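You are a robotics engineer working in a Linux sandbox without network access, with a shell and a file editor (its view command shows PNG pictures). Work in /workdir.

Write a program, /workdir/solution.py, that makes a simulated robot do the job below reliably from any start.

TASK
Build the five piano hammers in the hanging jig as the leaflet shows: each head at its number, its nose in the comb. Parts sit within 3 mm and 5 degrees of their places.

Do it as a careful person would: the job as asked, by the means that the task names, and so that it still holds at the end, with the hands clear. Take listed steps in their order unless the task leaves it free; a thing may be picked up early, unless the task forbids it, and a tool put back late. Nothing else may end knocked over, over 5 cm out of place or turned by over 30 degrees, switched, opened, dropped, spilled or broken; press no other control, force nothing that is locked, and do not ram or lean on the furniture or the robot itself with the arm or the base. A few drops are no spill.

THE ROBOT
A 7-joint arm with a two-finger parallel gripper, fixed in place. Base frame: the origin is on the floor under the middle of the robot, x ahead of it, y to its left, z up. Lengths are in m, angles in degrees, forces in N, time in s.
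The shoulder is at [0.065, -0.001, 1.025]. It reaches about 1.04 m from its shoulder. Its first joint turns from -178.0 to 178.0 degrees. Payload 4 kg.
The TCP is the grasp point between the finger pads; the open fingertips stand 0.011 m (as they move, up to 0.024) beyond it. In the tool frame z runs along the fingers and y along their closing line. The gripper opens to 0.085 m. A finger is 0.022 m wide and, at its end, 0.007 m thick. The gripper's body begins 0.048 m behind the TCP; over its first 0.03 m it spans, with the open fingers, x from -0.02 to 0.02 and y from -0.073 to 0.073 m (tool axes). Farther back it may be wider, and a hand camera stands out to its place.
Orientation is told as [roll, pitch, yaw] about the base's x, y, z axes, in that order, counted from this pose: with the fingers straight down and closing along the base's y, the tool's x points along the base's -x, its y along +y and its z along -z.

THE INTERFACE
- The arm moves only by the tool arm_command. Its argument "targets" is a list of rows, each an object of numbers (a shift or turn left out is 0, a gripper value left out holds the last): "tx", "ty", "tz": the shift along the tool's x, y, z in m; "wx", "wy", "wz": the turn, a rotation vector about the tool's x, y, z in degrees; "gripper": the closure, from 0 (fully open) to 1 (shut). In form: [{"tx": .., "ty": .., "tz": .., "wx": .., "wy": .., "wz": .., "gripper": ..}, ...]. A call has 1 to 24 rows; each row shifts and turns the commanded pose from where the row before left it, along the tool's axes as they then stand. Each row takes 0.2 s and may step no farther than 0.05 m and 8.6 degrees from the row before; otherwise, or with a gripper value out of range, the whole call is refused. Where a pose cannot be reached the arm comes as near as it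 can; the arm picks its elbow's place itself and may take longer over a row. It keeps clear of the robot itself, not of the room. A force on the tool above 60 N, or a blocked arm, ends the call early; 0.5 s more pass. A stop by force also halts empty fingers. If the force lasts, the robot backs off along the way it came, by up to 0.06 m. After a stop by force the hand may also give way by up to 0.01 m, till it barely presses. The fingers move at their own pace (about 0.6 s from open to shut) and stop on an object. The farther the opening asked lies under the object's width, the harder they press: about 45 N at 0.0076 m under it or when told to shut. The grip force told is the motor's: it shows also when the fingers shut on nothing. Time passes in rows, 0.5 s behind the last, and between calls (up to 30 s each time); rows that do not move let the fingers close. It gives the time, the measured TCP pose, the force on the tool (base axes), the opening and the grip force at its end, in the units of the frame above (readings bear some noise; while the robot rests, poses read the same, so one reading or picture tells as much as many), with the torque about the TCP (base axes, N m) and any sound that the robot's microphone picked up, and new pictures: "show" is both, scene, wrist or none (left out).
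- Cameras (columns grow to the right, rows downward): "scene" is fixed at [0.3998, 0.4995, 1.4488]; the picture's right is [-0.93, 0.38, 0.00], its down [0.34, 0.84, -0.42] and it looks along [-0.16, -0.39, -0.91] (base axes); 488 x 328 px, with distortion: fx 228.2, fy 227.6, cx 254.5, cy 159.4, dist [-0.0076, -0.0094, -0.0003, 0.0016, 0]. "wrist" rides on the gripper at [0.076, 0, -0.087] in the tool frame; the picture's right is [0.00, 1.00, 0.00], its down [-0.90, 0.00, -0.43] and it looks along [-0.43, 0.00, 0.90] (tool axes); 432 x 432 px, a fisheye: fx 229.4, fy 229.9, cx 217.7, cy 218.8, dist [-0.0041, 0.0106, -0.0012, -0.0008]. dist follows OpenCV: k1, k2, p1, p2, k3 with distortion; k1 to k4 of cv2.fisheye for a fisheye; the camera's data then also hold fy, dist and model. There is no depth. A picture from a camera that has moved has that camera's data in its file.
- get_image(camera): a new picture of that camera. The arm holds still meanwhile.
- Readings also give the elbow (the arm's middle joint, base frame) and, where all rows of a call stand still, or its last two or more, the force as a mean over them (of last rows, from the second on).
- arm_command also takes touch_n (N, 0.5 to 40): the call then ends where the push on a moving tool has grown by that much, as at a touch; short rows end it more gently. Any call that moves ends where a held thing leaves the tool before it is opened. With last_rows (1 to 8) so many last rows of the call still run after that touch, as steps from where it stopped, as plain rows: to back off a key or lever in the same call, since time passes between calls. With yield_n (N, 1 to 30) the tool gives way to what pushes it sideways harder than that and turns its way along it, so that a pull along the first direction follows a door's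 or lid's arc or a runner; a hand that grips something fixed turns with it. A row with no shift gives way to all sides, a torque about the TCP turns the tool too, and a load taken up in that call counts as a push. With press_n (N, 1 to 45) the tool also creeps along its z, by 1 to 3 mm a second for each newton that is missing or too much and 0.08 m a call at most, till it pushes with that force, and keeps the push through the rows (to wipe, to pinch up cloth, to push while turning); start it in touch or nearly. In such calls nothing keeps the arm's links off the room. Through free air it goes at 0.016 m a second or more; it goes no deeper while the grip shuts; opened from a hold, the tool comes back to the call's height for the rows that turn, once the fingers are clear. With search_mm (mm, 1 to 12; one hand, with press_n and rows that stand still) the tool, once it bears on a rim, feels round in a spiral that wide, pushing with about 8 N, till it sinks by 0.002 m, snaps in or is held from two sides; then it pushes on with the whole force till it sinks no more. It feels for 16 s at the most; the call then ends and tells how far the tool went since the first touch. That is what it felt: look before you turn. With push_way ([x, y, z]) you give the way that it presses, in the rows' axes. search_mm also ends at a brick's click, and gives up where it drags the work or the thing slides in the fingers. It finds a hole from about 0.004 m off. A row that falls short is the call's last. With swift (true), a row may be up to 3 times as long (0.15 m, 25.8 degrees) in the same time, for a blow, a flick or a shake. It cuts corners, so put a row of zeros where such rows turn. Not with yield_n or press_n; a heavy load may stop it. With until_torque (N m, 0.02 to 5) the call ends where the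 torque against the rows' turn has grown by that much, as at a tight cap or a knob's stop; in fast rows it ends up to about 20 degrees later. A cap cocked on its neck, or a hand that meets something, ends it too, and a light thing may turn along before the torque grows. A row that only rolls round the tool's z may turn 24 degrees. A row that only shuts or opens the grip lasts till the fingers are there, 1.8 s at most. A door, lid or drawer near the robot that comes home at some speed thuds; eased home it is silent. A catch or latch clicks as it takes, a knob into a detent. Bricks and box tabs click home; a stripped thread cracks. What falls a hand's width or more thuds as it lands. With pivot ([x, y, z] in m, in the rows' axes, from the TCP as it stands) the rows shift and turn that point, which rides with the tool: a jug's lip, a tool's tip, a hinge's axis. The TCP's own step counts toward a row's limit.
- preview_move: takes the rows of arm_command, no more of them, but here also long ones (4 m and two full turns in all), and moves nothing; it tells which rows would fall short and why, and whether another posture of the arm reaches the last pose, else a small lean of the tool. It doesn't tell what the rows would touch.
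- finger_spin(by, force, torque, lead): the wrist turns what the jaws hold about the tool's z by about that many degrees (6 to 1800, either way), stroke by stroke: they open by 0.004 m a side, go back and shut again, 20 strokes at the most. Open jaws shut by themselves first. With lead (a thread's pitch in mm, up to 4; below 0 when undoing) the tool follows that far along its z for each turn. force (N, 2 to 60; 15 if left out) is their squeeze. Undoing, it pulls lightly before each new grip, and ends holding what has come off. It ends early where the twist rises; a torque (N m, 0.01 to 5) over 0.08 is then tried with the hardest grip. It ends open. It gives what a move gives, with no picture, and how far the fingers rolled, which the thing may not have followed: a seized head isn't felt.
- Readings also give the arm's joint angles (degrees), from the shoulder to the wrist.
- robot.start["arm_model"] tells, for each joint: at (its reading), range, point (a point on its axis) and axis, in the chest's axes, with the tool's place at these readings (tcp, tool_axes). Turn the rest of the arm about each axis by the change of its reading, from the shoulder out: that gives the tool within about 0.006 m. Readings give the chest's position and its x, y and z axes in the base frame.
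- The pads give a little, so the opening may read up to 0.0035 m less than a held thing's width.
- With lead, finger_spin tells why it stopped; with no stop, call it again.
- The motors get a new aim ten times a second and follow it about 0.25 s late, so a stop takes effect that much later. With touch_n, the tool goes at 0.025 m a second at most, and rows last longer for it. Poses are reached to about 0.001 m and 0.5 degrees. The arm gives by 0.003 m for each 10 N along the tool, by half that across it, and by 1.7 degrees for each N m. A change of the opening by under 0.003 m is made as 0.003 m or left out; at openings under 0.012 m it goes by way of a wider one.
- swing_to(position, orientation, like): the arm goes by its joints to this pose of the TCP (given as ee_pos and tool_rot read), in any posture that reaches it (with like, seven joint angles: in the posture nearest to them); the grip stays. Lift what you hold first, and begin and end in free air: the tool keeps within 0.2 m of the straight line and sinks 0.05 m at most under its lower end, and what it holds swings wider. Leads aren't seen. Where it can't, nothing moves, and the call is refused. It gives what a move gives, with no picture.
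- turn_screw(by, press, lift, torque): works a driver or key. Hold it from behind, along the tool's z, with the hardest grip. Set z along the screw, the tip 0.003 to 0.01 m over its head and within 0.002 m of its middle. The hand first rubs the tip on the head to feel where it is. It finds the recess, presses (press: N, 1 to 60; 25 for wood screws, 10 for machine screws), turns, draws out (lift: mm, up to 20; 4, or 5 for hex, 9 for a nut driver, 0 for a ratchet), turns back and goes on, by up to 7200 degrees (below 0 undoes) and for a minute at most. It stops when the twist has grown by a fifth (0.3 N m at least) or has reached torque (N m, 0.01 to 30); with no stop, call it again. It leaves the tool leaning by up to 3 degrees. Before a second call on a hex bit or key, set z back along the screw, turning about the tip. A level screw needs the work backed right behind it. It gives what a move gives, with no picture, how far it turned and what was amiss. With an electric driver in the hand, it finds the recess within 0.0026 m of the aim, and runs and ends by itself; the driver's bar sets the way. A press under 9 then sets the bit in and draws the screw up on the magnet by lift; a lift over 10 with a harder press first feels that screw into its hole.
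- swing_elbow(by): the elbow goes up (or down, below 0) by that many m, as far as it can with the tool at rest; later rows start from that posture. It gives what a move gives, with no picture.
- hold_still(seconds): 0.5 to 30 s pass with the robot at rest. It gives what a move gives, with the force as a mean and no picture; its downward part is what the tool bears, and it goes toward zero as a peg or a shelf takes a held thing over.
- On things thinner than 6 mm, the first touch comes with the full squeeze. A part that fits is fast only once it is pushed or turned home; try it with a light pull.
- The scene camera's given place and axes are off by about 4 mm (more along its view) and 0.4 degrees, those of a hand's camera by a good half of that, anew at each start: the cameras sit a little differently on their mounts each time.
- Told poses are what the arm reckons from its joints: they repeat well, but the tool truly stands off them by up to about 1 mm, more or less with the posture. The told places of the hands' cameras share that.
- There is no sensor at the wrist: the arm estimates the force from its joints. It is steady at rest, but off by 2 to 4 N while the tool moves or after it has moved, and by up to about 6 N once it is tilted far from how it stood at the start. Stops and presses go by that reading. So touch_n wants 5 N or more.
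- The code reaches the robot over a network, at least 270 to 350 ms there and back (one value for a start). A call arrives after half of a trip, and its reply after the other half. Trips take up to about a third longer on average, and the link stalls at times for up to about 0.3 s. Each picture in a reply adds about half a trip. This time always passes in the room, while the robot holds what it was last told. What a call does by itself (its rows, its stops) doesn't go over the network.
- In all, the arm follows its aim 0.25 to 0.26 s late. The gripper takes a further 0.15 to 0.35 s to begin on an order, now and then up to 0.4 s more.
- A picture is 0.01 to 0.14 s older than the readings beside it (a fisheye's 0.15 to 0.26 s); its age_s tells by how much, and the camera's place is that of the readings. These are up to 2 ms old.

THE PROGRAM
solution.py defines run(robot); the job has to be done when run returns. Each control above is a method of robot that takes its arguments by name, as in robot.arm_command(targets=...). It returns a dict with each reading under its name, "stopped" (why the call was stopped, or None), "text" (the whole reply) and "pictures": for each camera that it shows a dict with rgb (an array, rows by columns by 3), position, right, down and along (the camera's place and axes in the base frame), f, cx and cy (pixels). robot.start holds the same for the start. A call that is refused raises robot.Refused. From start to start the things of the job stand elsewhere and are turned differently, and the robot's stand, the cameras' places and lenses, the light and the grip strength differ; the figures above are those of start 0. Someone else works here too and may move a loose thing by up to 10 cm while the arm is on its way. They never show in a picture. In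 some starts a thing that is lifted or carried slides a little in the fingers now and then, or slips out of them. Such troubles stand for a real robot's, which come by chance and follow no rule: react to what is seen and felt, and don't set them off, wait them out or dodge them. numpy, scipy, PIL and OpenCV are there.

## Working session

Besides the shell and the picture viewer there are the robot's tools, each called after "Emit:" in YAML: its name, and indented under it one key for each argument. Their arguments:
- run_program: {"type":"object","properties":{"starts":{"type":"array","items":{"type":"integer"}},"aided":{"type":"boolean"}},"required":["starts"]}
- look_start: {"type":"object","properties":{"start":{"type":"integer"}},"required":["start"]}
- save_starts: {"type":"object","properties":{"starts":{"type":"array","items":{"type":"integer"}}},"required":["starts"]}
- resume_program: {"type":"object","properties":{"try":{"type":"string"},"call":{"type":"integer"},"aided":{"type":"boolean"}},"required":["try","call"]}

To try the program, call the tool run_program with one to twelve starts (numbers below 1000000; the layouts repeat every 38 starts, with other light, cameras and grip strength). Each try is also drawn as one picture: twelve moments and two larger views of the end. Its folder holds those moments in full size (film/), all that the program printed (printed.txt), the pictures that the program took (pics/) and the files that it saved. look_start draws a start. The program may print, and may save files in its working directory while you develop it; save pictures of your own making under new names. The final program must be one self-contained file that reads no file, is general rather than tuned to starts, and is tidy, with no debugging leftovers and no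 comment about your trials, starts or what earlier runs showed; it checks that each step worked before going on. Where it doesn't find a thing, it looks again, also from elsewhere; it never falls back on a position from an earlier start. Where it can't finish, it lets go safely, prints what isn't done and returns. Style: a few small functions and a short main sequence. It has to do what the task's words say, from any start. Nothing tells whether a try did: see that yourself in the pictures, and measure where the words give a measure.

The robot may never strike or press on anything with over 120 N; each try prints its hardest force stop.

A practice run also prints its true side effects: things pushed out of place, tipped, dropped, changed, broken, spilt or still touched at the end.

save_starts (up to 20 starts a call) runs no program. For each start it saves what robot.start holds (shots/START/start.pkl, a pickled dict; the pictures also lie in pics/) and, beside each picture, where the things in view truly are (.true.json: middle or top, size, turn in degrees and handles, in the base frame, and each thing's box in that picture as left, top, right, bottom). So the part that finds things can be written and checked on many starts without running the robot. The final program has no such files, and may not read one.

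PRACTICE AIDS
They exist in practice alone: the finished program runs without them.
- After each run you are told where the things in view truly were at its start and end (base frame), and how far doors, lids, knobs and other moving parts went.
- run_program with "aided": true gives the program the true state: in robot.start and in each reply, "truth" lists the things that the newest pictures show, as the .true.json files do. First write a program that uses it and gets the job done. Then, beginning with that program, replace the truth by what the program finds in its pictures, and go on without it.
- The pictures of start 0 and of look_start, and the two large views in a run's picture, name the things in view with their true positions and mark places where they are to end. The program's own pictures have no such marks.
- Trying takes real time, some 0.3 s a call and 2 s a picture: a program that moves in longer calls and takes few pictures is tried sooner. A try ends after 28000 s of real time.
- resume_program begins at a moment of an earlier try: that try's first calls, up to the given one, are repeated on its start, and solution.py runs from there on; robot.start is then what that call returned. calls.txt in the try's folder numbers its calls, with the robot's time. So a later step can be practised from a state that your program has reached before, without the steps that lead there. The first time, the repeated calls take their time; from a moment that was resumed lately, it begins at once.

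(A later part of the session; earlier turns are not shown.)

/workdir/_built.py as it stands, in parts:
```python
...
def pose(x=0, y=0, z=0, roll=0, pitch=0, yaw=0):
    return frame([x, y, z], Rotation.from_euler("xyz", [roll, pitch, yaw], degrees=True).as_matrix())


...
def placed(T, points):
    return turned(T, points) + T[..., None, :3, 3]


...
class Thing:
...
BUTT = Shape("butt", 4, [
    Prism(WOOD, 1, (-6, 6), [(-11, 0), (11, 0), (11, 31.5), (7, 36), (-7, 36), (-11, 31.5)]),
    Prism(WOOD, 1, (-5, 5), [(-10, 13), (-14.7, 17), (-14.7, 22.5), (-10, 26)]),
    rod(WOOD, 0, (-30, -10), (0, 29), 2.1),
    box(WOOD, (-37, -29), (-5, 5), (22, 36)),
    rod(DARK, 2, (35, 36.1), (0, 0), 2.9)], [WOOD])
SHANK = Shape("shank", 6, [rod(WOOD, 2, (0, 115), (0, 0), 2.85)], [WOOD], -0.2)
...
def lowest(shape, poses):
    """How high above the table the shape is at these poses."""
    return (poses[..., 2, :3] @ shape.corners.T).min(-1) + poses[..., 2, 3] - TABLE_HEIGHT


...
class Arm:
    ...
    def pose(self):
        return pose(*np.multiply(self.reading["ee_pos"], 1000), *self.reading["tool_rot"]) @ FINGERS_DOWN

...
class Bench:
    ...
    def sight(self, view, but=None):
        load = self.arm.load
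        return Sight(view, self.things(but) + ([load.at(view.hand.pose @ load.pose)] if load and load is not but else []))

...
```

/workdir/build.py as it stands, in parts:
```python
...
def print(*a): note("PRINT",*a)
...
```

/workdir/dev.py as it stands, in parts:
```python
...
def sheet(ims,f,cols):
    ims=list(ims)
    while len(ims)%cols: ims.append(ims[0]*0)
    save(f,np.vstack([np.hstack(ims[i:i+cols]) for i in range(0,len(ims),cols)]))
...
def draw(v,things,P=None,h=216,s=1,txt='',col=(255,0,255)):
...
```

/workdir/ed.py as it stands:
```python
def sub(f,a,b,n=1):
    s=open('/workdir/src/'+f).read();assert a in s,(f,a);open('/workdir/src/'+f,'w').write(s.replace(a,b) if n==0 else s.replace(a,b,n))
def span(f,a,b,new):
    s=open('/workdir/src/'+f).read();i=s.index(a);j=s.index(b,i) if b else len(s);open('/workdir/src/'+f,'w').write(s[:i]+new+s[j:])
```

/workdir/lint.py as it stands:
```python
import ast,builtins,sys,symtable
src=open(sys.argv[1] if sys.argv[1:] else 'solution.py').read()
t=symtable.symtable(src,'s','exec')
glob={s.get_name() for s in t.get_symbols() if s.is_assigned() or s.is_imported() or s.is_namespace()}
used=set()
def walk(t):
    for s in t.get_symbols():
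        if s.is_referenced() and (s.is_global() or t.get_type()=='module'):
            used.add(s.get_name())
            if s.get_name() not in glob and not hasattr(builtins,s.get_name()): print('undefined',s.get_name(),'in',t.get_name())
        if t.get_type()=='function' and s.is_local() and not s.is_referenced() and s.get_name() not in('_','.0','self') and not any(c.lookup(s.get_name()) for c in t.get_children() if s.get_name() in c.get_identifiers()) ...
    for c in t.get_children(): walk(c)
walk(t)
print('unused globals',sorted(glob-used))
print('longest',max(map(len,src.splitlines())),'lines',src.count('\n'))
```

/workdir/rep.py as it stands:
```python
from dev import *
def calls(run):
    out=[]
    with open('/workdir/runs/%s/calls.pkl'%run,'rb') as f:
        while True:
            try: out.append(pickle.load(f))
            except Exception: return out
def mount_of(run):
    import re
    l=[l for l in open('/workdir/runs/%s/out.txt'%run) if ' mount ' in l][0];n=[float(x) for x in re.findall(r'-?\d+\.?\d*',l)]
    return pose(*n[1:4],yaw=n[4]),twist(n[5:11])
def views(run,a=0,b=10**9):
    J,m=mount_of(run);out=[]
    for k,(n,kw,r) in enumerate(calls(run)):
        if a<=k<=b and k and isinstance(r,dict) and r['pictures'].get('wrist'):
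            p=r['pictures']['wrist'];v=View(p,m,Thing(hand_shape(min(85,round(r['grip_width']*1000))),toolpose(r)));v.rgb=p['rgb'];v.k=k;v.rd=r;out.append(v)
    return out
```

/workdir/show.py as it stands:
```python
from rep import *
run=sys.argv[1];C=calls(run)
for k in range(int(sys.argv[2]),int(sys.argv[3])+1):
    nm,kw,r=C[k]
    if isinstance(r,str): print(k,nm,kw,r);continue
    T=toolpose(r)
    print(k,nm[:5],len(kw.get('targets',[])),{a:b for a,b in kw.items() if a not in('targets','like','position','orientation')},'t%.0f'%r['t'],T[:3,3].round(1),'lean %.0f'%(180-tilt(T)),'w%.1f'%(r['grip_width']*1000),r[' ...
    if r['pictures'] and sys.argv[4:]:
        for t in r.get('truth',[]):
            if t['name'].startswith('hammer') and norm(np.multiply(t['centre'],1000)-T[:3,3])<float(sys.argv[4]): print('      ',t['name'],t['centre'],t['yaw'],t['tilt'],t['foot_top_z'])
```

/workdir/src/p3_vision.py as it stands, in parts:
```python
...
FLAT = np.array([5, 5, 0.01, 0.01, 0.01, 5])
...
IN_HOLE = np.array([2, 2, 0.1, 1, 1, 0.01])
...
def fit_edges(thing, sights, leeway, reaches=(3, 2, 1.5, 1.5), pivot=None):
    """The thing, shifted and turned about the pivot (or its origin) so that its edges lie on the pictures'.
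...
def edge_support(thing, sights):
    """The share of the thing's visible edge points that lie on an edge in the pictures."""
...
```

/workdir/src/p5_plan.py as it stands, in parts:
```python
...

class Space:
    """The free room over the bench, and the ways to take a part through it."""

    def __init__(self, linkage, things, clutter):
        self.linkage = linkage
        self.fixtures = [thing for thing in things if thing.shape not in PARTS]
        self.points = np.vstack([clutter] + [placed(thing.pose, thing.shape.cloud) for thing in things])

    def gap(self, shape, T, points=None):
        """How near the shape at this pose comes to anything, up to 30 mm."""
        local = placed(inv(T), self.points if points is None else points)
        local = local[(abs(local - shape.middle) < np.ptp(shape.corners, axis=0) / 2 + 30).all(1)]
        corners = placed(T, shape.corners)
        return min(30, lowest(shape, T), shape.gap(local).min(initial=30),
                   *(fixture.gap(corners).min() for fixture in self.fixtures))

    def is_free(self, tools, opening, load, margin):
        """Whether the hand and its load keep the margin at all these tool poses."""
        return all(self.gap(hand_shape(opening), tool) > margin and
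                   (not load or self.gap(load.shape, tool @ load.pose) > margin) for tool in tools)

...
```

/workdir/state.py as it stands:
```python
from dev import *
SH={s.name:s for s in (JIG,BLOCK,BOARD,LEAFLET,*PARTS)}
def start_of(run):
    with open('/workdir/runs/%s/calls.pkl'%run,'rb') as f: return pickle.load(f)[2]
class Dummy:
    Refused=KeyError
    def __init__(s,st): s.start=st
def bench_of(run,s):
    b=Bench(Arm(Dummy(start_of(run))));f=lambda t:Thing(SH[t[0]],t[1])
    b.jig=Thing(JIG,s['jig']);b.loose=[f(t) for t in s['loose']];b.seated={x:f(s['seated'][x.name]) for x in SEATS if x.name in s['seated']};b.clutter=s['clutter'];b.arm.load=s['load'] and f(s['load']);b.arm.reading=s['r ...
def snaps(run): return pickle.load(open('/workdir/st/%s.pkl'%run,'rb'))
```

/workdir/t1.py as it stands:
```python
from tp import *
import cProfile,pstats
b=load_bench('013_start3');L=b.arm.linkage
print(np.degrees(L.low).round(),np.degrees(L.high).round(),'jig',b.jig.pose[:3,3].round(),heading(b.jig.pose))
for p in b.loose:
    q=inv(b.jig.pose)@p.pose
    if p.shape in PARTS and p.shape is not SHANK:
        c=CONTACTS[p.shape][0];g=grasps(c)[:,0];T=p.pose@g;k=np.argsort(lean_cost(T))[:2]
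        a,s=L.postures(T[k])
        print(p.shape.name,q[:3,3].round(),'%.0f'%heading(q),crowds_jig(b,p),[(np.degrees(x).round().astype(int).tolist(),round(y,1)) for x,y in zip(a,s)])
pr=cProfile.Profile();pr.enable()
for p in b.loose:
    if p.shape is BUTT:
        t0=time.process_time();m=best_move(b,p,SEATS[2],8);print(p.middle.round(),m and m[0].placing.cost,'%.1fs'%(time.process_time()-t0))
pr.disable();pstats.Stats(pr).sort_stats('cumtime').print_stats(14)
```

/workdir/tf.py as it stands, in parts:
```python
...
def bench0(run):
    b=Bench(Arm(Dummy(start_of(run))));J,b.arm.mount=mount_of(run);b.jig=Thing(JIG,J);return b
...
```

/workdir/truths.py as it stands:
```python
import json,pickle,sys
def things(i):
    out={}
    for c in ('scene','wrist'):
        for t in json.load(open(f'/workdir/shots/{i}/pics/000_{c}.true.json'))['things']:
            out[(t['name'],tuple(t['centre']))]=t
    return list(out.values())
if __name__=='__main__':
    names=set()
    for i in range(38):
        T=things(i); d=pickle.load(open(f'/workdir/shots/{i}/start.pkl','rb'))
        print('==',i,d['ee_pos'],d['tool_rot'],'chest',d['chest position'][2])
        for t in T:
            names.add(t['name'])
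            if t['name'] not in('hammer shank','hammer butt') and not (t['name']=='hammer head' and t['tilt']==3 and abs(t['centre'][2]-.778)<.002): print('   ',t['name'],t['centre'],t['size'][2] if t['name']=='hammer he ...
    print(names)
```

```bash
cd /workdir; export OMP_NUM_THREADS=1 OPENBLAS_NUM_THREADS=1; python - <<'E'
from ed import *
span('p5_plan.py','    def gap(self, shape, T, points=None):','    def is_free','''    def gap(self, shape, T, points=None):
        """How near the shape at this pose comes to anything, up to 30 mm."""
        corners, points = placed(T, shape.corners), self.points if points is None else points
        near = [fixture for fixture in self.fixtures if len(around(fixture.bounds, corners))]
        return min(30, lowest(shape, T), *(fixture.gap(corners).min() for fixture in near),
                   shape.gap(around(shape.corners, placed(inv(T), around(corners, points)))).min(initial=30))

''')
sub('p5_plan.py','''class Space:''','''def around(corners, points):
    """The points that lie within 30 mm of the box round the corners."""
    for axis, (low, high) in enumerate(zip(corners.min(0) - 30, corners.max(0) + 30)):
        points = points.compress((points[:, axis] > low) & (points[:, axis] < high), 0)
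    return points


class Space:''')
sub('p5_plan.py','''        near = [fixture for fixture in self.fixtures if len(around(fixture.bounds, corners))]
        return min(30, lowest(shape, T), *(fixture.gap(corners).min() for fixture in near),
                   shape.gap(around(shape.corners, placed(inv(T), around(corners, points)))).min(initial=30))
''','''        gaps = [shape.gap(around(shape.corners, placed(inv(T), around(corners, points)))).min(initial=30)]
        for fixture in self.fixtures:
            if len(near := around(fixture.shape.corners, placed(inv(fixture.pose), corners))):
                gaps.append(fixture.shape.gap(near).min())
        return min(lowest(shape, T), *gaps)
''')
E
python t1.py | cut -c1-190 | tail -26
```

```text
[243. 415. 758.] 0.4682110446210228 1.1s
[269. 287. 758.] 0.4755929666470341 1.1s
[579. 187. 758.] None 3.1s
[590. 307. 758.] None 3.7s
         3412150 function calls (3412125 primitive calls) in 16.049 seconds

   Ordered by: cumulative time
   List reduced from 266 to 14 due to restriction <14>

   ncalls  tottime  percall  cumtime  percall filename:lineno(function)
        5    0.000    0.000   16.043    3.209 /workdir/_built.py:1439(best_move)
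        5    0.006    0.001   15.736    3.147 /workdir/_built.py:999(transfer)
      200    0.028    0.000   15.374    0.077 /workdir/_built.py:964(best_reach)
      151    0.030    0.000    7.882    0.052 /workdir/_built.py:947(reach)
      248    0.064    0.000    7.413    0.030 /workdir/_built.py:936(clearance)
      151    0.015    0.000    7.405    0.049 /workdir/_built.py:715(postures)
     3821    0.168    0.000    7.402    0.002 /workdir/_built.py:922(gap)
      151    1.692    0.011    7.375    0.049 /workdir/_built.py:699(solve)
    22926    1.546    0.000    2.847    0.000 /workdir/_built.py:907(around)
     8069    0.147    0.000    2.825    0.000 /workdir/_built.py:160(gap)
   102348    1.570    0.000    2.338    0.000 /workdir/_built.py:98(gap)
     5285    1.229    0.000    2.084    0.000 /workdir/_built.py:686(forward)
       36    0.002    0.000    1.953    0.054 /workdir/_built.py:983(placing)
   209694    1.623    0.000    1.623    0.000 {method 'reduce' of 'numpy.ufunc' objects}
```

```bash
cd /workdir; export OMP_NUM_THREADS=1 OPENBLAS_NUM_THREADS=1; timeout 570 python tp.py '013_start[0-2]*' '013_start3?' '013_start[4-9]' '015_start39' '015_start4[568]' | cut -c1-420
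```

```text
3:0 | 39s | h1>T0 c6/18 l23/30 w77 9s | h22>T0 c11/23 l41/50 w77 15s
3:11 | 42s | h1>T90 c5/25 l23/0 w14 15s | h1>T0 c11/22 l40/50 w77 12s
3:19 | 14s | but>66 c2/2 l25/25 2s
3:2 | 21s | but>T0 c0/10 l0/0 3s | but>66 c0/0 l10/10 3s | but>T0 c3/13 l20/20 4s
3:14 | 51s | h22>T0 c2/12 l7/5 2s | h1>T90 c5/28 l21/5 w77 16s | but>22 c2/3 l10/10 4s | but>44 c1/1 l10/10 4s | but>66 c2/2 l10/10 4s | but>T0 c0/10 l5/5 7s | h1>T0 c11/22 l45/45 w77 4s
3:30 | 25s | but>22 c0/1 l10/10 2s | but>44 c0/1 l10/10 3s | but>66 c0/1 l10/10 3s | but>T0 c0/9 l5/5 5s | h22>22 c4/5 l18/30 3s
3:37 | 17s | h1>T0 c4/15 l4/20 w10 3s | but>88 c2/2 l20/20 3s
3:4 | 28s | but>44 c1/1 l15/15 4s | but>66 c0/0 l10/10 3s | but>T0 c0/10 l0/0 5s | h1>1 c3/3 l5/20 4s
3:5 | 42s | h1>T0 c0/10 l10/5 | but>44 c1/1 l10/10 4s | but>T0 c0/9 l0/0 9s | but>T0 c1/11 l0/0 w48 5s | h22>T0 c12/24 l56/40 w77 10s
3:6 | 30s | h1>T0 c2/12 l10/5 w10 8s | but>44 c0/1 l10/10 3s | but>66 c0/0 l10/10 3s | but>T0 c0/10 l0/0 4s
3:9 | 45s | h1>T90 c5/27 l22/5 w14 7s | but>22 c0/1 l10/10 3s | but>44 c0/1 l10/10 3s | but>66 c2/2 l10/10 3s | but>T0 c0/10 l0/0 4s | h1>T0 c11/21 l45/45 w77 14s
5:39 | 38s | h1>T0 c3/14 l10/5 w10 3s | but>1 c0/1 l5/5 4s | but>22 c0/1 l10/10 4s | but>44 c0/0 l10/10 4s | but>66 c0/0 l10/10 4s | but>T0 c1/11 l0/0 w48 8s
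5:45 | 23s | but>44 c0/0 l10/10 3s | but>66 c1/1 l15/15 3s | but>T0 c0/10 l0/0 4s
5:46 | 29s | h22>T0 c0/11 l7/5 | but>22 c2/3 l25/25 5s | h1>T0 c7/17 l4/10 w10 11s
5:48 | 33s | but>1 c0/0 l10/10 3s | but>22 c1/1 l10/10 4s | but>44 c0/1 l5/5 4s | but>66 c0/1 l10/10 4s | but>T0 c2/12 l5/5 8s
```

```bash
cd /workdir; echo 'ROUNDS = 5' > xr.py; python build.py xr.py; python lint.py 2>&1 | grep -v "unused local" | tail -5
```

```text
unused globals ['BLUE', 'GREEN', 'Seat', 'YELLOW', 'head_contacts', 'head_shape']
longest 389 lines 1535
```

Emit:
run_program:
  starts: [76,79,81,85,106,113]
  aided: true

```text
start 76: the program ran to its end; ended at 1610 s after 766 calls; force stops 0; side effects: none; picture: runs/016_start76/film.png
truly, at the start (base frame, m): hammer butt middle [0.345, 0.183, 0.758], turned -6.0 degrees; hammer shank middle [0.394, 0.343, 0.803], turned -77.0 degrees; hammer head middle [0.51, 0.062, 0.774], turned -147.0 degrees; hammer butt middle [0.317, 0.291, 0.758], turned -108.0 degrees; hammer shank middle [0.433, 0.352, 0.803], turned -77.0 degrees; hammer head middle [0.368, -0.114, 0.759], turned 118.0 degrees; hammer butt middle [0.302, 0.434, 0.758], turned -126.0 degrees; hammer shank middle [0.472, 0.36, 0.803], turned -77.0 degrees; hammer head middle [0.561, -0.078, 0.778], turned -168.0 degrees; hammer butt middle [0.507, 0.458, 0.758], turned 141.0 degrees; hammer shank middle [0.511, 0.369, 0.803], turned -77.0 degrees; hammer head middle [0.432, -0.105, 0.778], turned -168.0 degrees; hammer butt middle [0.383, 0.211, 0.758], turned 0.0 degrees; hammer shank middle [0.55, 0.378, 0.803], turned -77.0 degrees; hammer head middle [0.475, -0.096, 0.778], turned -168.0 degrees; peg board middle [0.474, -0.095, 0.761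], turned -78.0 degrees
truly, at the end (base frame, m): hammer butt middle [0.467, 0.212, 0.774], turned -90.0 degrees; hammer shank middle [0.481, 0.128, 0.835], turned 30.0 degrees; hammer head middle [0.504, 0.253, 0.888], turned -90.0 degrees; hammer butt middle [0.467, 0.17, 0.774], turned -90.0 degrees; hammer shank middle [0.481, 0.212, 0.835], turned 30.0 degrees; hammer head middle [0.504, 0.211, 0.888], turned -90.0 degrees; hammer butt middle [0.467, 0.086, 0.774], turned -90.0 degrees; hammer shank middle [0.481, 0.254, 0.835], turned 30.0 degrees; hammer head middle [0.504, 0.17, 0.888], turned -90.0 degrees; hammer butt middle [0.467, 0.128, 0.774], turned -90.0 degrees; hammer shank middle [0.481, 0.17, 0.835], turned 30.0 degrees; hammer head middle [0.504, 0.129, 0.888], turned -90.0 degrees; hammer butt middle [0.467, 0.254, 0.774], turned -90.0 degrees; hammer shank middle [0.481, 0.086, 0.836], turned -59.0 degrees; hammer head middle [0.504, 0.086, 0.888], turned -90.0 degrees; peg board middle [0.474, -0.094, 0.761], turned -78.0 degrees

start 79: the program ran to its end; ended at 608 s after 185 calls; force stops 0; side effects: none; picture: runs/016_start79/film.png
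truly, at the start (base frame, m): hammer butt middle [0.242, 0.416, 0.758], turned -131.0 degrees; hammer shank middle [0.36, 0.368, 0.803], turned -86.0 degrees; hammer head middle [0.589, -0.085, 0.756], turned 144.0 degrees; hammer butt middle [0.269, 0.288, 0.758], turned -62.0 degrees; hammer shank middle [0.4, 0.371, 0.803], turned -86.0 degrees; hammer head middle [0.31, 0.067, 0.754], turned -86.0 degrees; hammer butt middle [0.464, 0.31, 0.758], turned 98.0 degrees; hammer shank middle [0.44, 0.374, 0.803], turned -86.0 degrees; hammer head middle [0.576, -0.013, 0.778], turned -144.0 degrees; hammer butt middle [0.579, 0.187, 0.758], turned -54.0 degrees; hammer shank middle [0.48, 0.377, 0.803], turned -86.0 degrees; hammer head middle [0.469, -0.09, 0.778], turned -144.0 degrees; hammer butt middle [0.589, 0.307, 0.758], turned -60.0 degrees; hammer shank middle [0.52, 0.379, 0.803], turned -86.0 degrees; hammer head middle [0.505, -0.064, 0.778], turned -144.0 degrees; shank block middle [0.44, 0.374, 0.754], turned -86.0 degrees
truly, at the end (base frame, m): hammer butt middle [0.242, 0.416, 0.758], turned -131.0 degrees; hammer shank middle [0.36, 0.368, 0.803], turned -86.0 degrees; hammer head middle [0.589, -0.085, 0.756], turned 144.0 degrees; hammer butt middle [0.269, 0.288, 0.758], turned -62.0 degrees; hammer shank middle [0.4, 0.371, 0.803], turned -86.0 degrees; hammer head middle [0.31, 0.067, 0.754], turned -86.0 degrees; hammer butt middle [0.464, 0.31, 0.758], turned 98.0 degrees; hammer shank middle [0.44, 0.374, 0.803], turned -86.0 degrees; hammer head middle [0.576, -0.013, 0.778], turned -144.0 degrees; hammer butt middle [0.579, 0.187, 0.758], turned -54.0 degrees; hammer shank middle [0.48, 0.377, 0.803], turned -86.0 degrees;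 hammer head middle [0.469, -0.09, 0.778], turned -144.0 degrees; hammer butt middle [0.589, 0.307, 0.758], turned -60.0 degrees; hammer shank middle [0.52, 0.379, 0.803], turned -86.0 degrees; hammer head middle [0.505, -0.064, 0.778], turned -144.0 degrees; shank block middle [0.44, 0.374, 0.754], turned -86.0 degrees

start 81: the program ran to its end; ended at 1305 s after 513 calls; force stops 0; side effects: none; picture: runs/016_start81/film.png
truly, at the start (base frame, m): hammer butt middle [0.235, 0.157, 0.758], turned -178.0 degrees; hammer shank middle [0.3, 0.284, 0.803], turned -83.0 degrees; hammer head middle [0.495, -0.091, 0.756], turned 71.0 degrees; hammer butt middle [0.422, 0.351, 0.758], turned 90.0 degrees; hammer shank middle [0.339, 0.289, 0.803], turned -83.0 degrees; hammer head middle [0.28, -0.159, 0.755], turned -12.0 degrees; hammer butt middle [0.38, 0.216, 0.758], turned -39.0 degrees; hammer shank middle [0.379, 0.294, 0.803], turned -83.0 degrees; hammer head middle [0.489, -0.218, 0.778], turned 168.0 degrees; hammer butt middle [0.532, 0.242, 0.758], turned 11.0 degrees; hammer shank middle [0.419, 0.298, 0.803], turned -83.0 degrees; hammer head middle [0.36, -0.19, 0.778], turned 168.0 degrees; hammer butt middle [0.584, 0.119, 0.758], turned 156.0 degrees; hammer shank middle [0.459, 0.303, 0.803], turned -83.0 degrees; hammer head middle [0.403, -0.199, 0.778], turned 168.0 degrees; shank block middle [0.379, 0.294, 0.754], turned -83.0 degrees
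truly, at the end (base frame, m): hammer butt middle [0.417, 0.07, 0.774], turned -90.0 degrees; hammer shank middle [0.3, 0.284, 0.803], turned -83.0 degrees; hammer head middle [0.601, -0.205, 0.756], turned -90.0 degrees; hammer butt middle [0.417, -0.014, 0.774], turned -90.0 degrees; hammer shank middle [0.339, 0.289, 0.803], turned -83.0 degrees; hammer head middle [0.28, -0.159, 0.755], turned -12.0 degrees; hammer butt middle [0.417, 0.154, 0.774], turned -90.0 degrees; hammer shank middle [0.379, 0.294, 0.803], turned -83.0 degrees; hammer head middle [0.489, -0.218, 0.778], turned 168.0 degrees; hammer butt middle [0.417, 0.028, 0.774], turned -90.0 degrees; hammer shank middle [0.419, 0.298, 0.803], turned -83.0 degrees; hammer head middle [0.36, -0.19, 0.778], turned 168.0 degrees; hammer butt middle [0.417, 0.112, 0.774], turned -90.0 degrees; hammer shank middle [0.459, 0.303, 0.803], turned -83.0 degrees; hammer head middle [0.403, -0.199, 0.778], turned 168.0 degrees; shank block middle [0.379, 0.294, 0.754], turned -83.0 degrees

start 85: the program ran to its end; ended at 1690 s after 568 calls; force stops 0; side effects: none; picture: runs/016_start85/film.png
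truly, at the start (base frame, m): hammer butt middle [0.33, 0.223, 0.758], turned -169.0 degrees; hammer shank middle [0.24, 0.391, 0.803], turned -48.0 degrees; hammer head middle [0.587, 0.205, 0.754], turned 136.0 degrees; hammer butt middle [0.445, 0.073, 0.758], turned -107.0 degrees; hammer shank middle [0.27, 0.418, 0.803], turned -48.0 degrees; hammer head middle [0.625, -0.034, 0.754], turned 36.0 degrees; hammer butt middle [0.606, 0.36, 0.758], turned 1.0 degrees; hammer shank middle [0.3, 0.444, 0.803], turned -48.0 degrees; hammer head middle [0.737, 0.18, 0.778], turned -132.0 degrees; hammer butt middle [0.364, 0.261, 0.758], turned 43.0 degrees; hammer shank middle [0.33, 0.471, 0.803], turned -48.0 degrees; hammer head middle [0.648, 0.082, 0.778], turned -132.0 degrees; hammer butt middle [0.5, 0.581, 0.758], turned -32.0 degrees; hammer shank middle [0.36, 0.498, 0.803], turned -48.0 degrees; hammer head middle [0.678, 0.115, 0.778], turned -132.0 degrees; shank block middle [0.3, 0.444, 0.754], turned -48.0 degrees
truly, at the end (base frame, m): hammer butt middle [0.428, 0.304, 0.774], turned -45.0 degrees; hammer shank middle [0.24, 0.391, 0.803], turned -48.0 degrees; hammer head middle [0.245, 0.287, 0.745], turned -120.0 degrees; hammer butt middle [0.457, 0.298, 0.784], turned 135.0 degrees; hammer shank middle [0.27, 0.418, 0.803], turned -48.0 degrees; hammer head middle [0.625, -0.034, 0.754], turned 36.0 degrees; hammer butt middle [0.394, 0.138, 0.758], turned -60.0 degrees; hammer shank middle [0.3, 0.444, 0.803], turned -48.0 degrees; hammer head middle [0.737, 0.18, 0.778], turned -132.0 degrees; hammer butt middle [0.398, 0.333, 0.774], turned -45.0 degrees; hammer shank middle [0.33, 0.471, 0.803], turned -48.0 degrees; hammer head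 middle [0.648, 0.082, 0.778], turned -132.0 degrees; hammer butt middle [0.649, 0.167, 0.755], turned -48.0 degrees; hammer shank middle [0.36, 0.498, 0.803], turned -48.0 degrees; hammer head middle [0.678, 0.115, 0.778], turned -132.0 degrees; peg board middle [0.677, 0.116, 0.761], turned -42.0 degrees

start 106: the program ran to its end; ended at 1012 s after 374 calls; force stops 0; side effects: none; picture: runs/016_start106/film.png
truly, at the start (base frame, m): hammer butt middle [0.29, 0.503, 0.758], turned -66.0 degrees; hammer shank middle [0.306, 0.387, 0.803], turned -81.0 degrees; hammer head middle [0.538, -0.096, 0.756], turned 149.0 degrees; hammer butt middle [0.648, 0.416, 0.758], turned -2.0 degrees; hammer shank middle [0.346, 0.393, 0.803], turned -81.0 degrees; hammer head middle [0.258, -0.036, 0.752], turned -73.0 degrees; hammer butt middle [0.425, 0.207, 0.758], turned 40.0 degrees; hammer shank middle [0.385, 0.4, 0.803], turned -81.0 degrees; hammer head middle [0.504, 0.004, 0.778], turned -180.0 degrees; hammer butt middle [0.483, 0.498, 0.758], turned -58.0 degrees; hammer shank middle [0.425, 0.406, 0.803], turned -81.0 degrees; hammer head middle [0.372, 0.003, 0.778], turned -180.0 degrees; hammer butt middle [0.619, 0.177, 0.758], turned -119.0 degrees; hammer shank middle [0.464, 0.412, 0.803], turned -81.0 degrees; hammer head middle [0.416, 0.004, 0.778], turned -180.0 degrees; peg board middle [0.416, 0.005, 0.761], turned -90.0 degrees
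truly, at the end (base frame, m): hammer butt middle [0.467, 0.178, 0.774], turned -90.0 degrees; hammer shank middle [0.306, 0.387, 0.803], turned -81.0 degrees; hammer head middle [0.538, -0.096, 0.756], turned 149.0 degrees; hammer butt middle [0.467, 0.262, 0.774], turned -90.0 degrees; hammer shank middle [0.346, 0.393, 0.803], turned -81.0 degrees; hammer head middle [0.258, -0.036, 0.752], turned -73.0 degrees; hammer butt middle [0.467, 0.304, 0.774], turned -90.0 degrees; hammer shank middle [0.385, 0.4, 0.803], turned -81.0 degrees; hammer head middle [0.504, 0.004, 0.778], turned -180.0 degrees; hammer butt middle [0.467, 0.22, 0.774], turned -90.0 degrees; hammer shank middle [0.425, 0.406, 0.803], turned -81.0 degrees; hammer head middle [0.372, 0.003, 0.778], turned -180.0 degrees; hammer butt middle [0.814, 0.013, 0.746], turned 86.0 degrees; hammer shank middle [0.464, 0.412, 0.803], turned -81.0 degrees; hammer head middle [0.416, 0.004, 0.778], turned -180.0 degrees; peg board middle [0.416, 0.005, 0.761], turned -90.0 degrees

start 113: the program ran to its end; ended at 1247 s after 514 calls; force stops 0; side effects: none; picture: runs/016_start113/film.png
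truly, at the start (base frame, m): hammer butt middle [0.13, -0.29, 0.758], turned -90.0 degrees; hammer shank middle [0.271, -0.308, 0.803], turned -173.0 degrees; hammer head middle [-0.052, -0.383, 0.768], turned 177.0 degrees; hammer butt middle [0.154, -0.585, 0.758], turned 83.0 degrees; hammer shank middle [0.276, -0.347, 0.803], turned -173.0 degrees; hammer head middle [-0.15, -0.217, 0.754], turned -18.0 degrees; hammer butt middle [0.2, -0.321, 0.758], turned -17.0 degrees; hammer shank middle [0.281, -0.387, 0.803], turned -173.0 degrees; hammer head middle [-0.174, -0.519, 0.778], turned 103.0 degrees; hammer butt middle [0.052, -0.551, 0.758], turned -29.0 degrees; hammer shank middle [0.285, -0.427, 0.803], turned -173.0 degrees; hammer head middle [-0.204, -0.391, 0.778], turned 103.0 degrees; hammer butt middle [0.343, -0.375, 0.758], turned 21.0 degrees; hammer shank middle [0.29, -0.466, 0.803], turned -173.0 degrees; hammer head middle [-0.194, -0.434, 0.778], turned 103.0 degrees; treble key block middle [0.527, -0.362, 0.784], turned -180.0 degrees
truly, at the end (base frame, m): hammer butt middle [0.154, -0.367, 0.774], turned 180.0 degrees; hammer shank middle [0.272, -0.308, 0.803], turned -174.0 degrees; hammer head middle [-0.037, -0.552, 0.756], turned 150.0 degrees; hammer butt middle [0.028, -0.367, 0.774], turned -180.0 degrees; hammer shank middle [0.112, -0.38, 0.835], turned 30.0 degrees; hammer head middle [-0.15, -0.217, 0.754], turned -18.0 degrees; hammer butt middle [0.112, -0.367, 0.774], turned 180.0 degrees; hammer shank middle [0.154, -0.38, 0.835], turned 30.0 degrees; hammer head middle [-0.174, -0.519, 0.778], turned 103.0 degrees; hammer butt middle [0.07, -0.367, 0.774], turned -180.0 degrees; hammer shank middle [0.286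, -0.427, 0.803], turned -174.0 degrees; hammer head middle [-0.204, -0.391, 0.778], turned 103.0 degrees; hammer butt middle [-0.014, -0.367, 0.774], turned 180.0 degrees; hammer shank middle [0.29, -0.467, 0.803], turned -174.0 degrees; hammer head middle [-0.194, -0.434, 0.778], turned 103.0 degrees; shank block middle [0.281, -0.387, 0.754], turned -174.0 degrees
```

```bash
cd /workdir; for s in 76 79 81 85 106 113; do echo "=== $s"; grep -E "PRINT|Trace|Error|END|gone|stopped|refused|off " runs/016_start$s/out.txt | cut -c1-170; done
```

```text
=== 76
[766] PRINT All five hammers stand in the jig.
[766] END cpu 128
=== 79
[39] PRINT Looking again, because the butt does not lie as it seemed to.
[75] PRINT Looking again, because the butt does not lie as it seemed to.
[111] PRINT Looking again, because the butt does not lie as it seemed to.
[148] PRINT Looking again, because the butt does not lie as it seemed to.
[184] PRINT Looking again, because the butt does not lie as it seemed to.
[185] PRINT Not done: butt 1, butt 22, butt 44, butt 66, butt 88, shank 1, shank 22, shank 44, shank 66, shank 88, head 1, head 22, head 44, head 66, head 88
[185] END cpu 108
=== 81
[43]   stopped: stopped in row 5: the held thing left the tool; the commanded pose is now the measured one
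[43] PRINT Looking again, because the butt slipped out of the fingers.
[404] PRINT Looking again, because the shank does not lie as it seemed to.
[440] PRINT Looking again, because the shank does not lie as it seemed to.
[476] PRINT Looking again, because the shank does not lie as it seemed to.
[512] PRINT Looking again, because the shank does not lie as it seemed to.
[513] PRINT Not done: shank 1, shank 22, shank 44, shank 66, shank 88, head 1, head 22, head 44, head 66, head 88
[513] END cpu 115
=== 85
[168]   stopped: the held thing left the tool; the commanded pose is now the measured one
[168] PRINT Looking again, because the butt slipped out of the fingers.
[273]   stopped: stopped in row 3: the force on the tool changed by as much as was asked; the commanded pose now lies on the row's line, as far along as the tool got
[273] PRINT Looking again, because the hand was stopped (stopped in row 3: the force on the tool changed by as much as was asked; the commanded pose now lies on the row's
[278]   stopped: the held thing left the tool; the commanded pose is now the measured one
[278] PRINT Looking again, because the butt slipped out of the fingers.
[422]   stopped: stopped in row 3: the force on the tool changed by as much as was asked; the commanded pose now lies on the row's line, as far along as the tool got
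[422] PRINT Looking again, because the hand was stopped (stopped in row 3: the force on the tool changed by as much as was asked; the commanded pose now lies on the row's
[546]   stopped: stopped in row 3: the force on the tool changed by as much as was asked; the commanded pose now lies on the row's line, as far along as the tool got
[546] PRINT Looking again, because the hand was stopped (stopped in row 3: the force on the tool changed by as much as was asked; the commanded pose now lies on the row's
[568] PRINT Not done: butt 44, butt 66, butt 88, shank 1, shank 22, shank 44, shank 66, shank 88, head 1, head 22, head 44, head 66, head 88
[568] END cpu 234
=== 106
[255]   stopped: the held thing left the tool; the commanded pose is now the measured one
[255] PRINT Looking again, because the butt slipped out of the fingers.
[284] PRINT Looking again, because no part for butt 88 is within reach.
[314] PRINT Looking again, because no part for butt 88 is within reach.
[344] PRINT Looking again, because no part for butt 88 is within reach.
[374] PRINT Looking again, because no part for butt 88 is within reach.
[374] PRINT Not done: butt 88, shank 1, shank 22, shank 44, shank 66, shank 88, head 1, head 22, head 44, head 66, head 88
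[374] END cpu 84
=== 113
[108]   off [ 2.4 -0.  -1.3 -0.   0.1 -0.1] [-86.2, 27.0, -15.7, 123.3, 25.6, 23.5, 139.7]
[150]   off [ 1.9  1.1 -1.3 -0.   0.   0. ] [-99.7, 27.7, -24.7, 124.3, 33.2, 25.0, 138.8]
[333] PRINT Looking again, because the shank does not lie as it seemed to.
[411] PRINT Looking again, because the shank does not lie as it seemed to.
[445] PRINT Looking again, because the shank does not lie as it seemed to.
[479] PRINT Looking again, because the shank does not lie as it seemed to.
[513] PRINT Looking again, because the shank does not lie as it seemed to.
[514] PRINT Not done: shank 44, shank 66, shank 88, head 1, head 22, head 44, head 66, head 88
[514] END cpu 101
```

```bash
cd /workdir; sed -n '/^\[39\]/,+0p;/MOVE/p;/inspect/p' runs/016_start79/out.txt | head -12 | cut -c1-200; echo; grep -E "^\[(39[0-9]|40[0-4])\]" runs/016_start81/out.txt | cut -c1-200; echo;  grep -E "^\[(32[0-9]|33[0-3]|40[0-9]|41[01])\]" runs/016_start113/out.txt | grep -v "still?"| cut -c1-200; grep -h "inspect" -A1 runs/016_start{76,113}/out.txt | grep "fit" | awk '{print $3,$(NF-4),$(NF-2),$NF}' | tr '\n' ';'
```

```text
[31] MOVE butt to (array([175., -65.,  18.]), 'tilt 0') t 81.3 w 48 cost 2.1 13.3 lean 15 15
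[39]   inspect [-0.  -0.1  0.   0.   0.   0.4] low -0.0
[39]   inspect [-0.  -0.1  0.   0.   0.   0.4] low -0.0
[39]    fit butt [464. 312. 758.] tilt 0 colour 0.21 edges 0.62 views 4
[39]    fit butt [464. 312. 758.] tilt 0 colour 0.21 edges 0.61 views 4
[39] PRINT Looking again, because the butt does not lie as it seemed to.
[67] MOVE butt to (array([175., -65.,  18.]), 'tilt 0') t 214.8 w 48 cost 2.1 13.1 lean 15 15
[75]   inspect [0.1 0.3 0.  0.  0.  0.1] low -0.0
[103] MOVE butt to (array([-125.,   40.,   18.]), 'tilt 0') t 332.1 w 48 cost 2.1 13.1 lean 15 15
[111]   inspect [-0.1  0.1  0.   0.   0.   0.5] low 0.0
[140] MOVE butt to (array([-125.,   40.,   18.]), 'tilt 0') t 451.6 w 48 cost 2.1 12.9 lean 15 15
[148]   inspect [-0.1  0.2  0.   0.   0.   0.6] low -0.0

[395]   seated [ 0.   0.3  0.1  0.   0.3 -0.3] 0.70
[395] MOVE shank to shank 1 t 922.2 w 5.7 cost 0.0 0.3 lean 0 0
[400]    still? shank block 1 0.91
[404]   inspect [-0.2 -0.8 -0.  -0.2 -0.  -0. ] low 6.0
[404]    fit shank [420. 299. 804.] tilt 0 colour 0.41 edges 0.55 views 4
[404]    fit shank [388. 273. 743.] tilt 90 colour 0.22 edges 0.17 views 4
[404] PRINT Looking again, because the shank does not lie as it seemed to.

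[324]   seated [-0.5 -0.1 -0.1  0.3  0.   0. ] 0.74
[324] MOVE shank to shank 22 t 729.6 w 5.7 cost 0.0 0.3 lean 0 0
[333]   inspect [ 0.8 -0.2  0.  -0.5 -0.1  0. ] low 6.0
[333]    fit shank [ 276. -348.  804.] tilt 0 colour 0.33 edges 0.56 views 4
[333]    fit shank [ 274. -323.  783.] tilt 154 colour -0.07 edges 0.16 views 4
[333] PRINT Looking again, because the shank does not lie as it seemed to.
[402]   seated [-0.1  0.1  0.3  0.5  0.4  0. ] 0.76
[402] MOVE shank to shank 44 t 918.9 w 5.7 cost 0.0 0.3 lean 0 0
[411]   inspect [-0.2  0.5 -0.   0.   0.4  0. ] low 6.0
[411]    fit shank [ 285. -428.  803.] tilt 0 colour 0.48 edges 0.62 views 4
[411]    fit shank [ 278. -398.  779.] tilt 148 colour 0.09 edges 0.21 views 4
[411] PRINT Looking again, because the shank does not lie as it seemed to.
head 0.46 0.75 4;butt 0.76 0.80 4;butt 0.75 0.83 4;butt 0.80 0.70 4;butt 0.80 0.74 4;butt 0.83 0.78 4;shank 0.40 0.75 4;shank 0.36 0.72 4;shank 0.46 0.71 4;shank 0.44 0.67 4;shank 0.52 0.77 4;head 0.77 0.87 4;head 0.46 0.83 4;head 0.87 0.86 4;head 0.79 0.91 4;head 0.73 0.93 4;head 0.69 0.84 4;head 0.76 0.80 4;butt 0.78 0.80 4;butt 0.69 0.81 3;butt 0.77 0.79 4;butt 0.83 0.82 4;butt 0.73 0.80 3;shank 0.37 0.65 4;shank 0.33 0.56 4;shank 0.33 0.64 4;shank 0.48 0.62 4;shank 0.48 0.62 4;shank 0.49 0.61 4;shank 0.46 0.60 4;
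```

```bash
cd /workdir; export OMP_NUM_THREADS=1 OPENBLAS_NUM_THREADS=1; cat > t1.py <<'E'
from tf import *
ims=[]
for run,k,sh,c,lw in (('016_start79',39,BUTT,(464,312,758),FLAT),('016_start81',404,SHANK,(420,299,804),IN_HOLE),('016_start113',333,SHANK,(276,-348,804),IN_HOLE)):
    V=views(run,k-8,k)[-4:];b=bench0(run)
    t=Thing(sh,pose(c[0],c[1],740,yaw=98+90) if sh is BUTT else pose(c[0],c[1],746))
    S=[b.sight(v) for v in V];t=fit_edges(t,S,lw,(5,3,2,1.5,1.5));print(edge_support(t,S),[round(edge_support(t,[s]),2) for s in S])
    P=t.middle+(0,0,0 if sh is BUTT else 20)
    ims+=[draw(v,[t],P,h=55,s=3) for v in V]
sheet(ims,'a.png',4)
E
python t1.py
```

```text
0.13288288288288289 [np.float64(0.16), np.float64(0.17), np.float64(0.1), np.float64(0.08)]
0.48484848484848486 [np.float64(0.6), np.float64(0.32), np.float64(0.41), np.float64(0.56)]
0.494949494949495 [np.float64(0.52), np.float64(0.43), np.float64(0.46), np.float64(0.47)]
```

View /workdir/v/a.png

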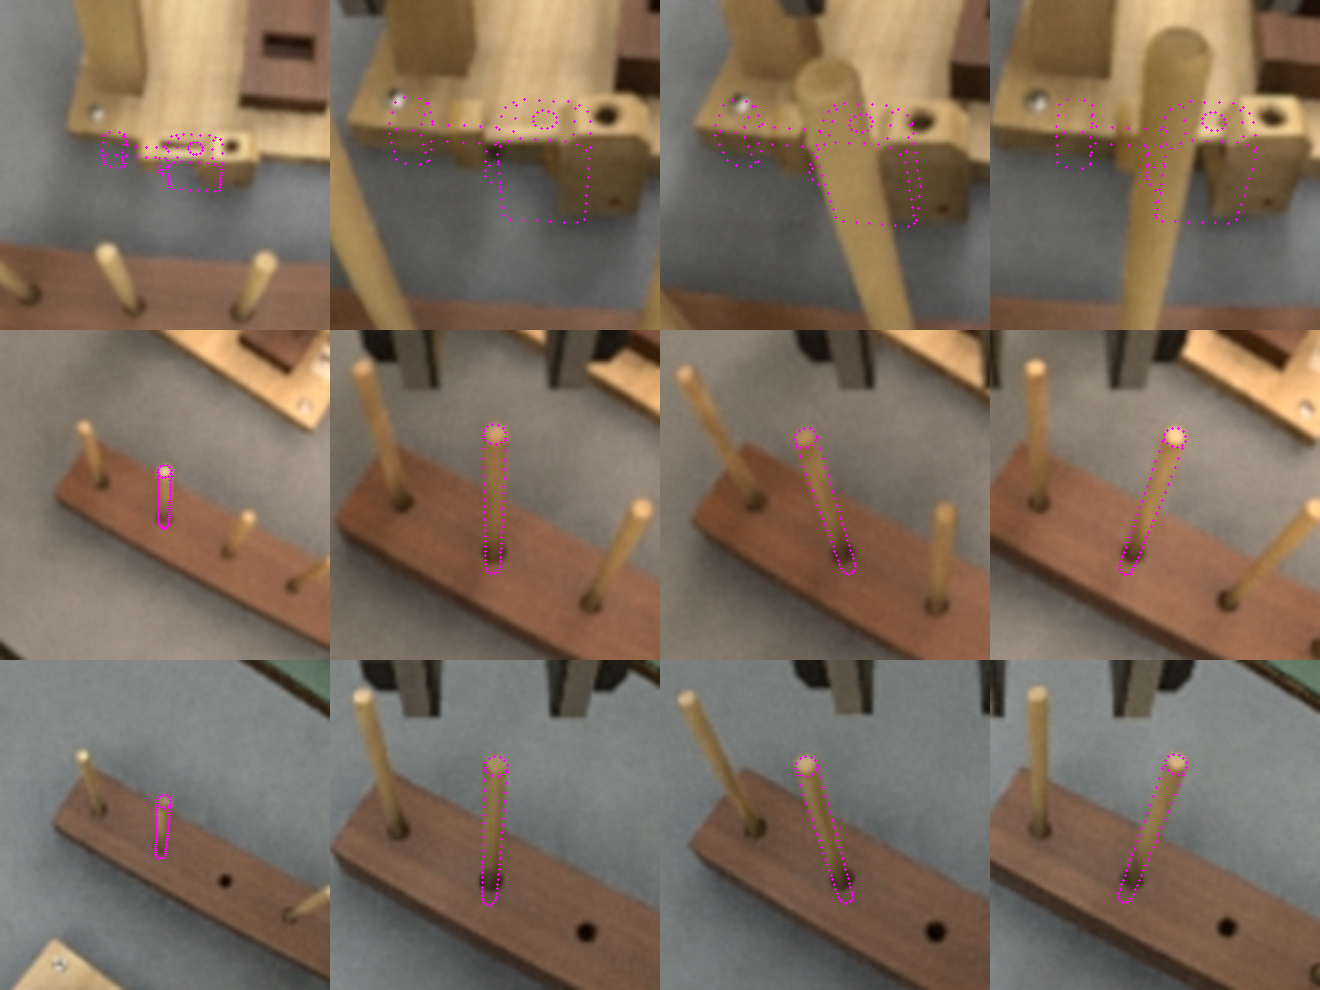

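```bash
cd /workdir; export OMP_NUM_THREADS=1 OPENBLAS_NUM_THREADS=1; for a in "81 38 43" "85 161 168" "106 248 255"; do set -- $a; echo == $1; grep MOVE runs/016_start$1/out.txt | awk -F'[][]' -v k=$3 '$2<k' | tail -1 | cut -c1-160; python show.py 016_start$1 $2 $3 | cut -c1-170; done
```

```text
== 81
[31] MOVE butt to butt 1 t 95.9 w 12 cost 0.3 0.5 lean 10 10
38 arm_c 2 {} t135 [386.  223.6 837.2] lean 10 w27.2 [-3.5, 0.8, -1.9] [  41   25   12  123  -21   25 -140] 
39 arm_c 4 {'touch_n': 10} t138 [386.5 224.8 812.3] lean 10 w27.2 [-0.4, 2.8, 0.9] [  39   28   10  124  -24   20 -137] 
40 arm_c 4 {'touch_n': 10} t140 [386.2 224.5 786.2] lean 10 w27.2 [-1.3, 1.4, 0.0] [  36   32    6  126  -27   15 -135] 
41 arm_c 2 {'touch_n': 10} t141 [386.9 224.6 782.1] lean 10 w26.7 [0.0, 3.3, 0.0] [  36   33    6  126  -27   14 -135] 
42 arm_c 3 {} t143 [386.9 224.7 782.2] lean 10 w12.0 [0.0, 3.2, 0.0] [  36   33    6  126  -27   14 -135] 
43 arm_c 5 {} t144 [386.4 224.2 812.7] lean 10 w0.0 [-2.2, 0.5, -2.0] [  40   28   10  124  -25   20 -137] stopped in row 5: the held thi
== 85
[149] MOVE butt to butt 44 t 364.3 w 12 cost 0.3 0.5 lean 10 10
161 arm_c 4 {'touch_n': 10} t403 [455.1  69.1 786.4] lean 10 w27.5 [-1.7, 1.0, 0.6] [ 14  33   1 124  17  16 134] 
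162 arm_c 2 {'touch_n': 10} t404 [455.7  70.3 782.4] lean 10 w27.5 [-2.1, 0.0, 0.8] [ 15  33   1 124  18  15 133] 
163 arm_c 3 {} t406 [455.6  70.3 782.3] lean 10 w12.1 [-2.2, 0.2, 0.8] [ 15  33   1 124  18  15 133] 
164 arm_c 4 {} t408 [455.8  70.6 812.6] lean 10 w12.1 [-1.7, 0.4, -0.3] [ 13  29  -2 122  17  21 134] 
165 arm_c 5 {} t410 [456.   69.6 972. ] lean 10 w12.1 [-1.0, -0.9, -0.2] [  6  12 -10 108   9  52 143] 
166 swing 0 {} t416 [464.9 132.9 965.7] lean 7 w12.1 [-0.5, -1.1, -0.7] [ 25  16   7 104   0  53  46] 
167 swing 0 {} t422 [469.  202.8 965. ] lean 8 w12.1 [-1.9, 0.1, 0.2] [ 40  20  20 100 -10  54 -53] 
168 swing 0 {} t424 [467.6 221.5 965.6] lean 6 w0.0 [-1.4, 0.4, 0.9] [ 44  22  22  96 -11  58 -78] the held thing left the tool; 
== 106
[239] MOVE butt to (array([ 175., -215.,   18.]), 'tilt 0') t 532.5 w 12 cost 0.1 9.2 lean 5 5
248 arm_c 2 {} t560 [630.4 170.7 837.5] lean 5 w27.6 [-0.2, -1.2, 0.6] [ 15  52   0  64  -4  68 -42] 
249 arm_c 4 {'touch_n': 10} t563 [631.  170.3 812.3] lean 5 w27.6 [0.8, 0.4, 1.1] [ 15  54   1  66  -4  64 -42] 
250 arm_c 4 {'touch_n': 10} t565 [630.2 169.9 786.8] lean 5 w27.6 [1.6, -0.7, 1.5] [ 15  56   0  66  -4  62 -41] 
251 arm_c 2 {'touch_n': 10} t566 [631.5 170.3 782.1] lean 5 w27.6 [2.2, -0.3, 0.0] [ 15  56   0  66  -4  61 -41] 
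252 arm_c 3 {} t568 [631.4 170.3 782.1] lean 5 w12.0 [2.2, -0.3, 0.0] [ 15  56   0  66  -4  61 -41] 
253 arm_c 5 {} t570 [631.6 170.4 813.1] lean 5 w12.0 [0.8, 1.2, -1.4] [ 15  54   1  65  -4  65 -41] 
254 arm_c 5 {} t572 [630.7 170.  973.3] lean 5 w12.0 [0.1, 0.2, -0.5] [ 15  46   1  50  -4  87 -43] 
255 swing 0 {} t575 [637.2 138.7 971.9] lean 4 w0.0 [0.7, -0.1, -0.2] [ 12  44   1  54  -4  84 -63] the held thing left the tool; 
```

```bash
cd /workdir; awk -F'[][]' '$2>=168 && $2<=425' runs/016_start85/out.txt | grep -v "still?" | grep -v "   fit" | cut -c1-190 | grep -v "press" | head -70
```

```text
[168]   stopped: the held thing left the tool; the commanded pose is now the measured one
[168] PRINT Looking again, because the butt slipped out of the fingers.
[249] MOVE butt to butt 44 t 725.9 w 12 cost 1.5 1.7 lean 10 10
[257]   inspect [-0.   0.2  0.   0.   0.  -0. ] low 0.0
[260]   at [ 0.9  0.2 -0.1  0.2  0.  -0.5]
[261]   gripped 0.0121 force [-1.2, 1.1, 1.3]
[270]   load [-0.8  0.6 -0.2 -0.   0.5  0. ] 0.64 alt [ -2.1   0.2   3.   -0.1 -20.4  -0.1] 0.40
[271]   load [-0.  0. -0. -0. -0. -0.] 0.63 alt [-0.4  0.   1.6  0.   0.6 -0.1] 0.62
[271]   jig [0.14 0.21 0.01 0.   0.   0.03] 0.67
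[273]   stopped: stopped in row 3: the force on the tool changed by as much as was asked; the commanded pose now lies on the row's line, as far along as the tool got
[273] PRINT Looking again, because the hand was stopped (stopped in row 3: the force on the tool changed by as much as was asked; the commanded pose now lies on the row's line, as far along 
[278]   stopped: the held thing left the tool; the commanded pose is now the measured one
[278] PRINT Looking again, because the butt slipped out of the fingers.
[306]   found butt [  49. -211.    6.] tilt 90
[362] MOVE butt to (array([-140.,  -80.,   18.]), 'tilt 0') t 1129.5 w 12 cost 0.1 9.8 lean 0 0
[369]   inspect [-0.1 -0.1 -0.   0.  -0.   0. ] low 0.0
[372]   at [-0.3 -0.4 -0.1  0.  -0.6 -0.1]
[373]   gripped 0.0121 force [-1.2, -0.7, -0.3]
[382]   load [ 0.2  0.3 -0.3  0.   0.4 -0.1] 0.81 alt [ 0.2  0.3 -0.4  0.   0.8 -0.1] 0.83
[397] MOVE butt to butt 44 t 1219.2 w 12 cost 0.3 0.5 lean 10 10
[406]   inspect [-0.1 -0.2  0.  -0.   0.   0.5] low 0.0
[409]   at [ 0.3  0.1  0.6  0.4  0.1 -0.1]
[410]   gripped 0.0121 force [-2.1, 1.3, -0.6]
[419]   load [ 0.2  0.3  0.5 -0.   0.3  0.1] 0.57 alt [ -1.8  -0.1   3.5  -0.3 -29.2  -0.3] 0.47
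[420]   load [-0.1  0.   0.1 -0.1 -0.  -0. ] 0.57 alt [-0.   0.  -0.  -0.1 -0.1 -0. ] 0.59
[420]   jig [ 0.18  0.26 -0.07  0.    0.    0.05] 0.75
[422]   stopped: stopped in row 3: the force on the tool changed by as much as was asked; the commanded pose now lies on the row's line, as far along as the tool got
[422] PRINT Looking again, because the hand was stopped (stopped in row 3: the force on the tool changed by as much as was asked; the commanded pose now lies on the row's line, as far along 
```

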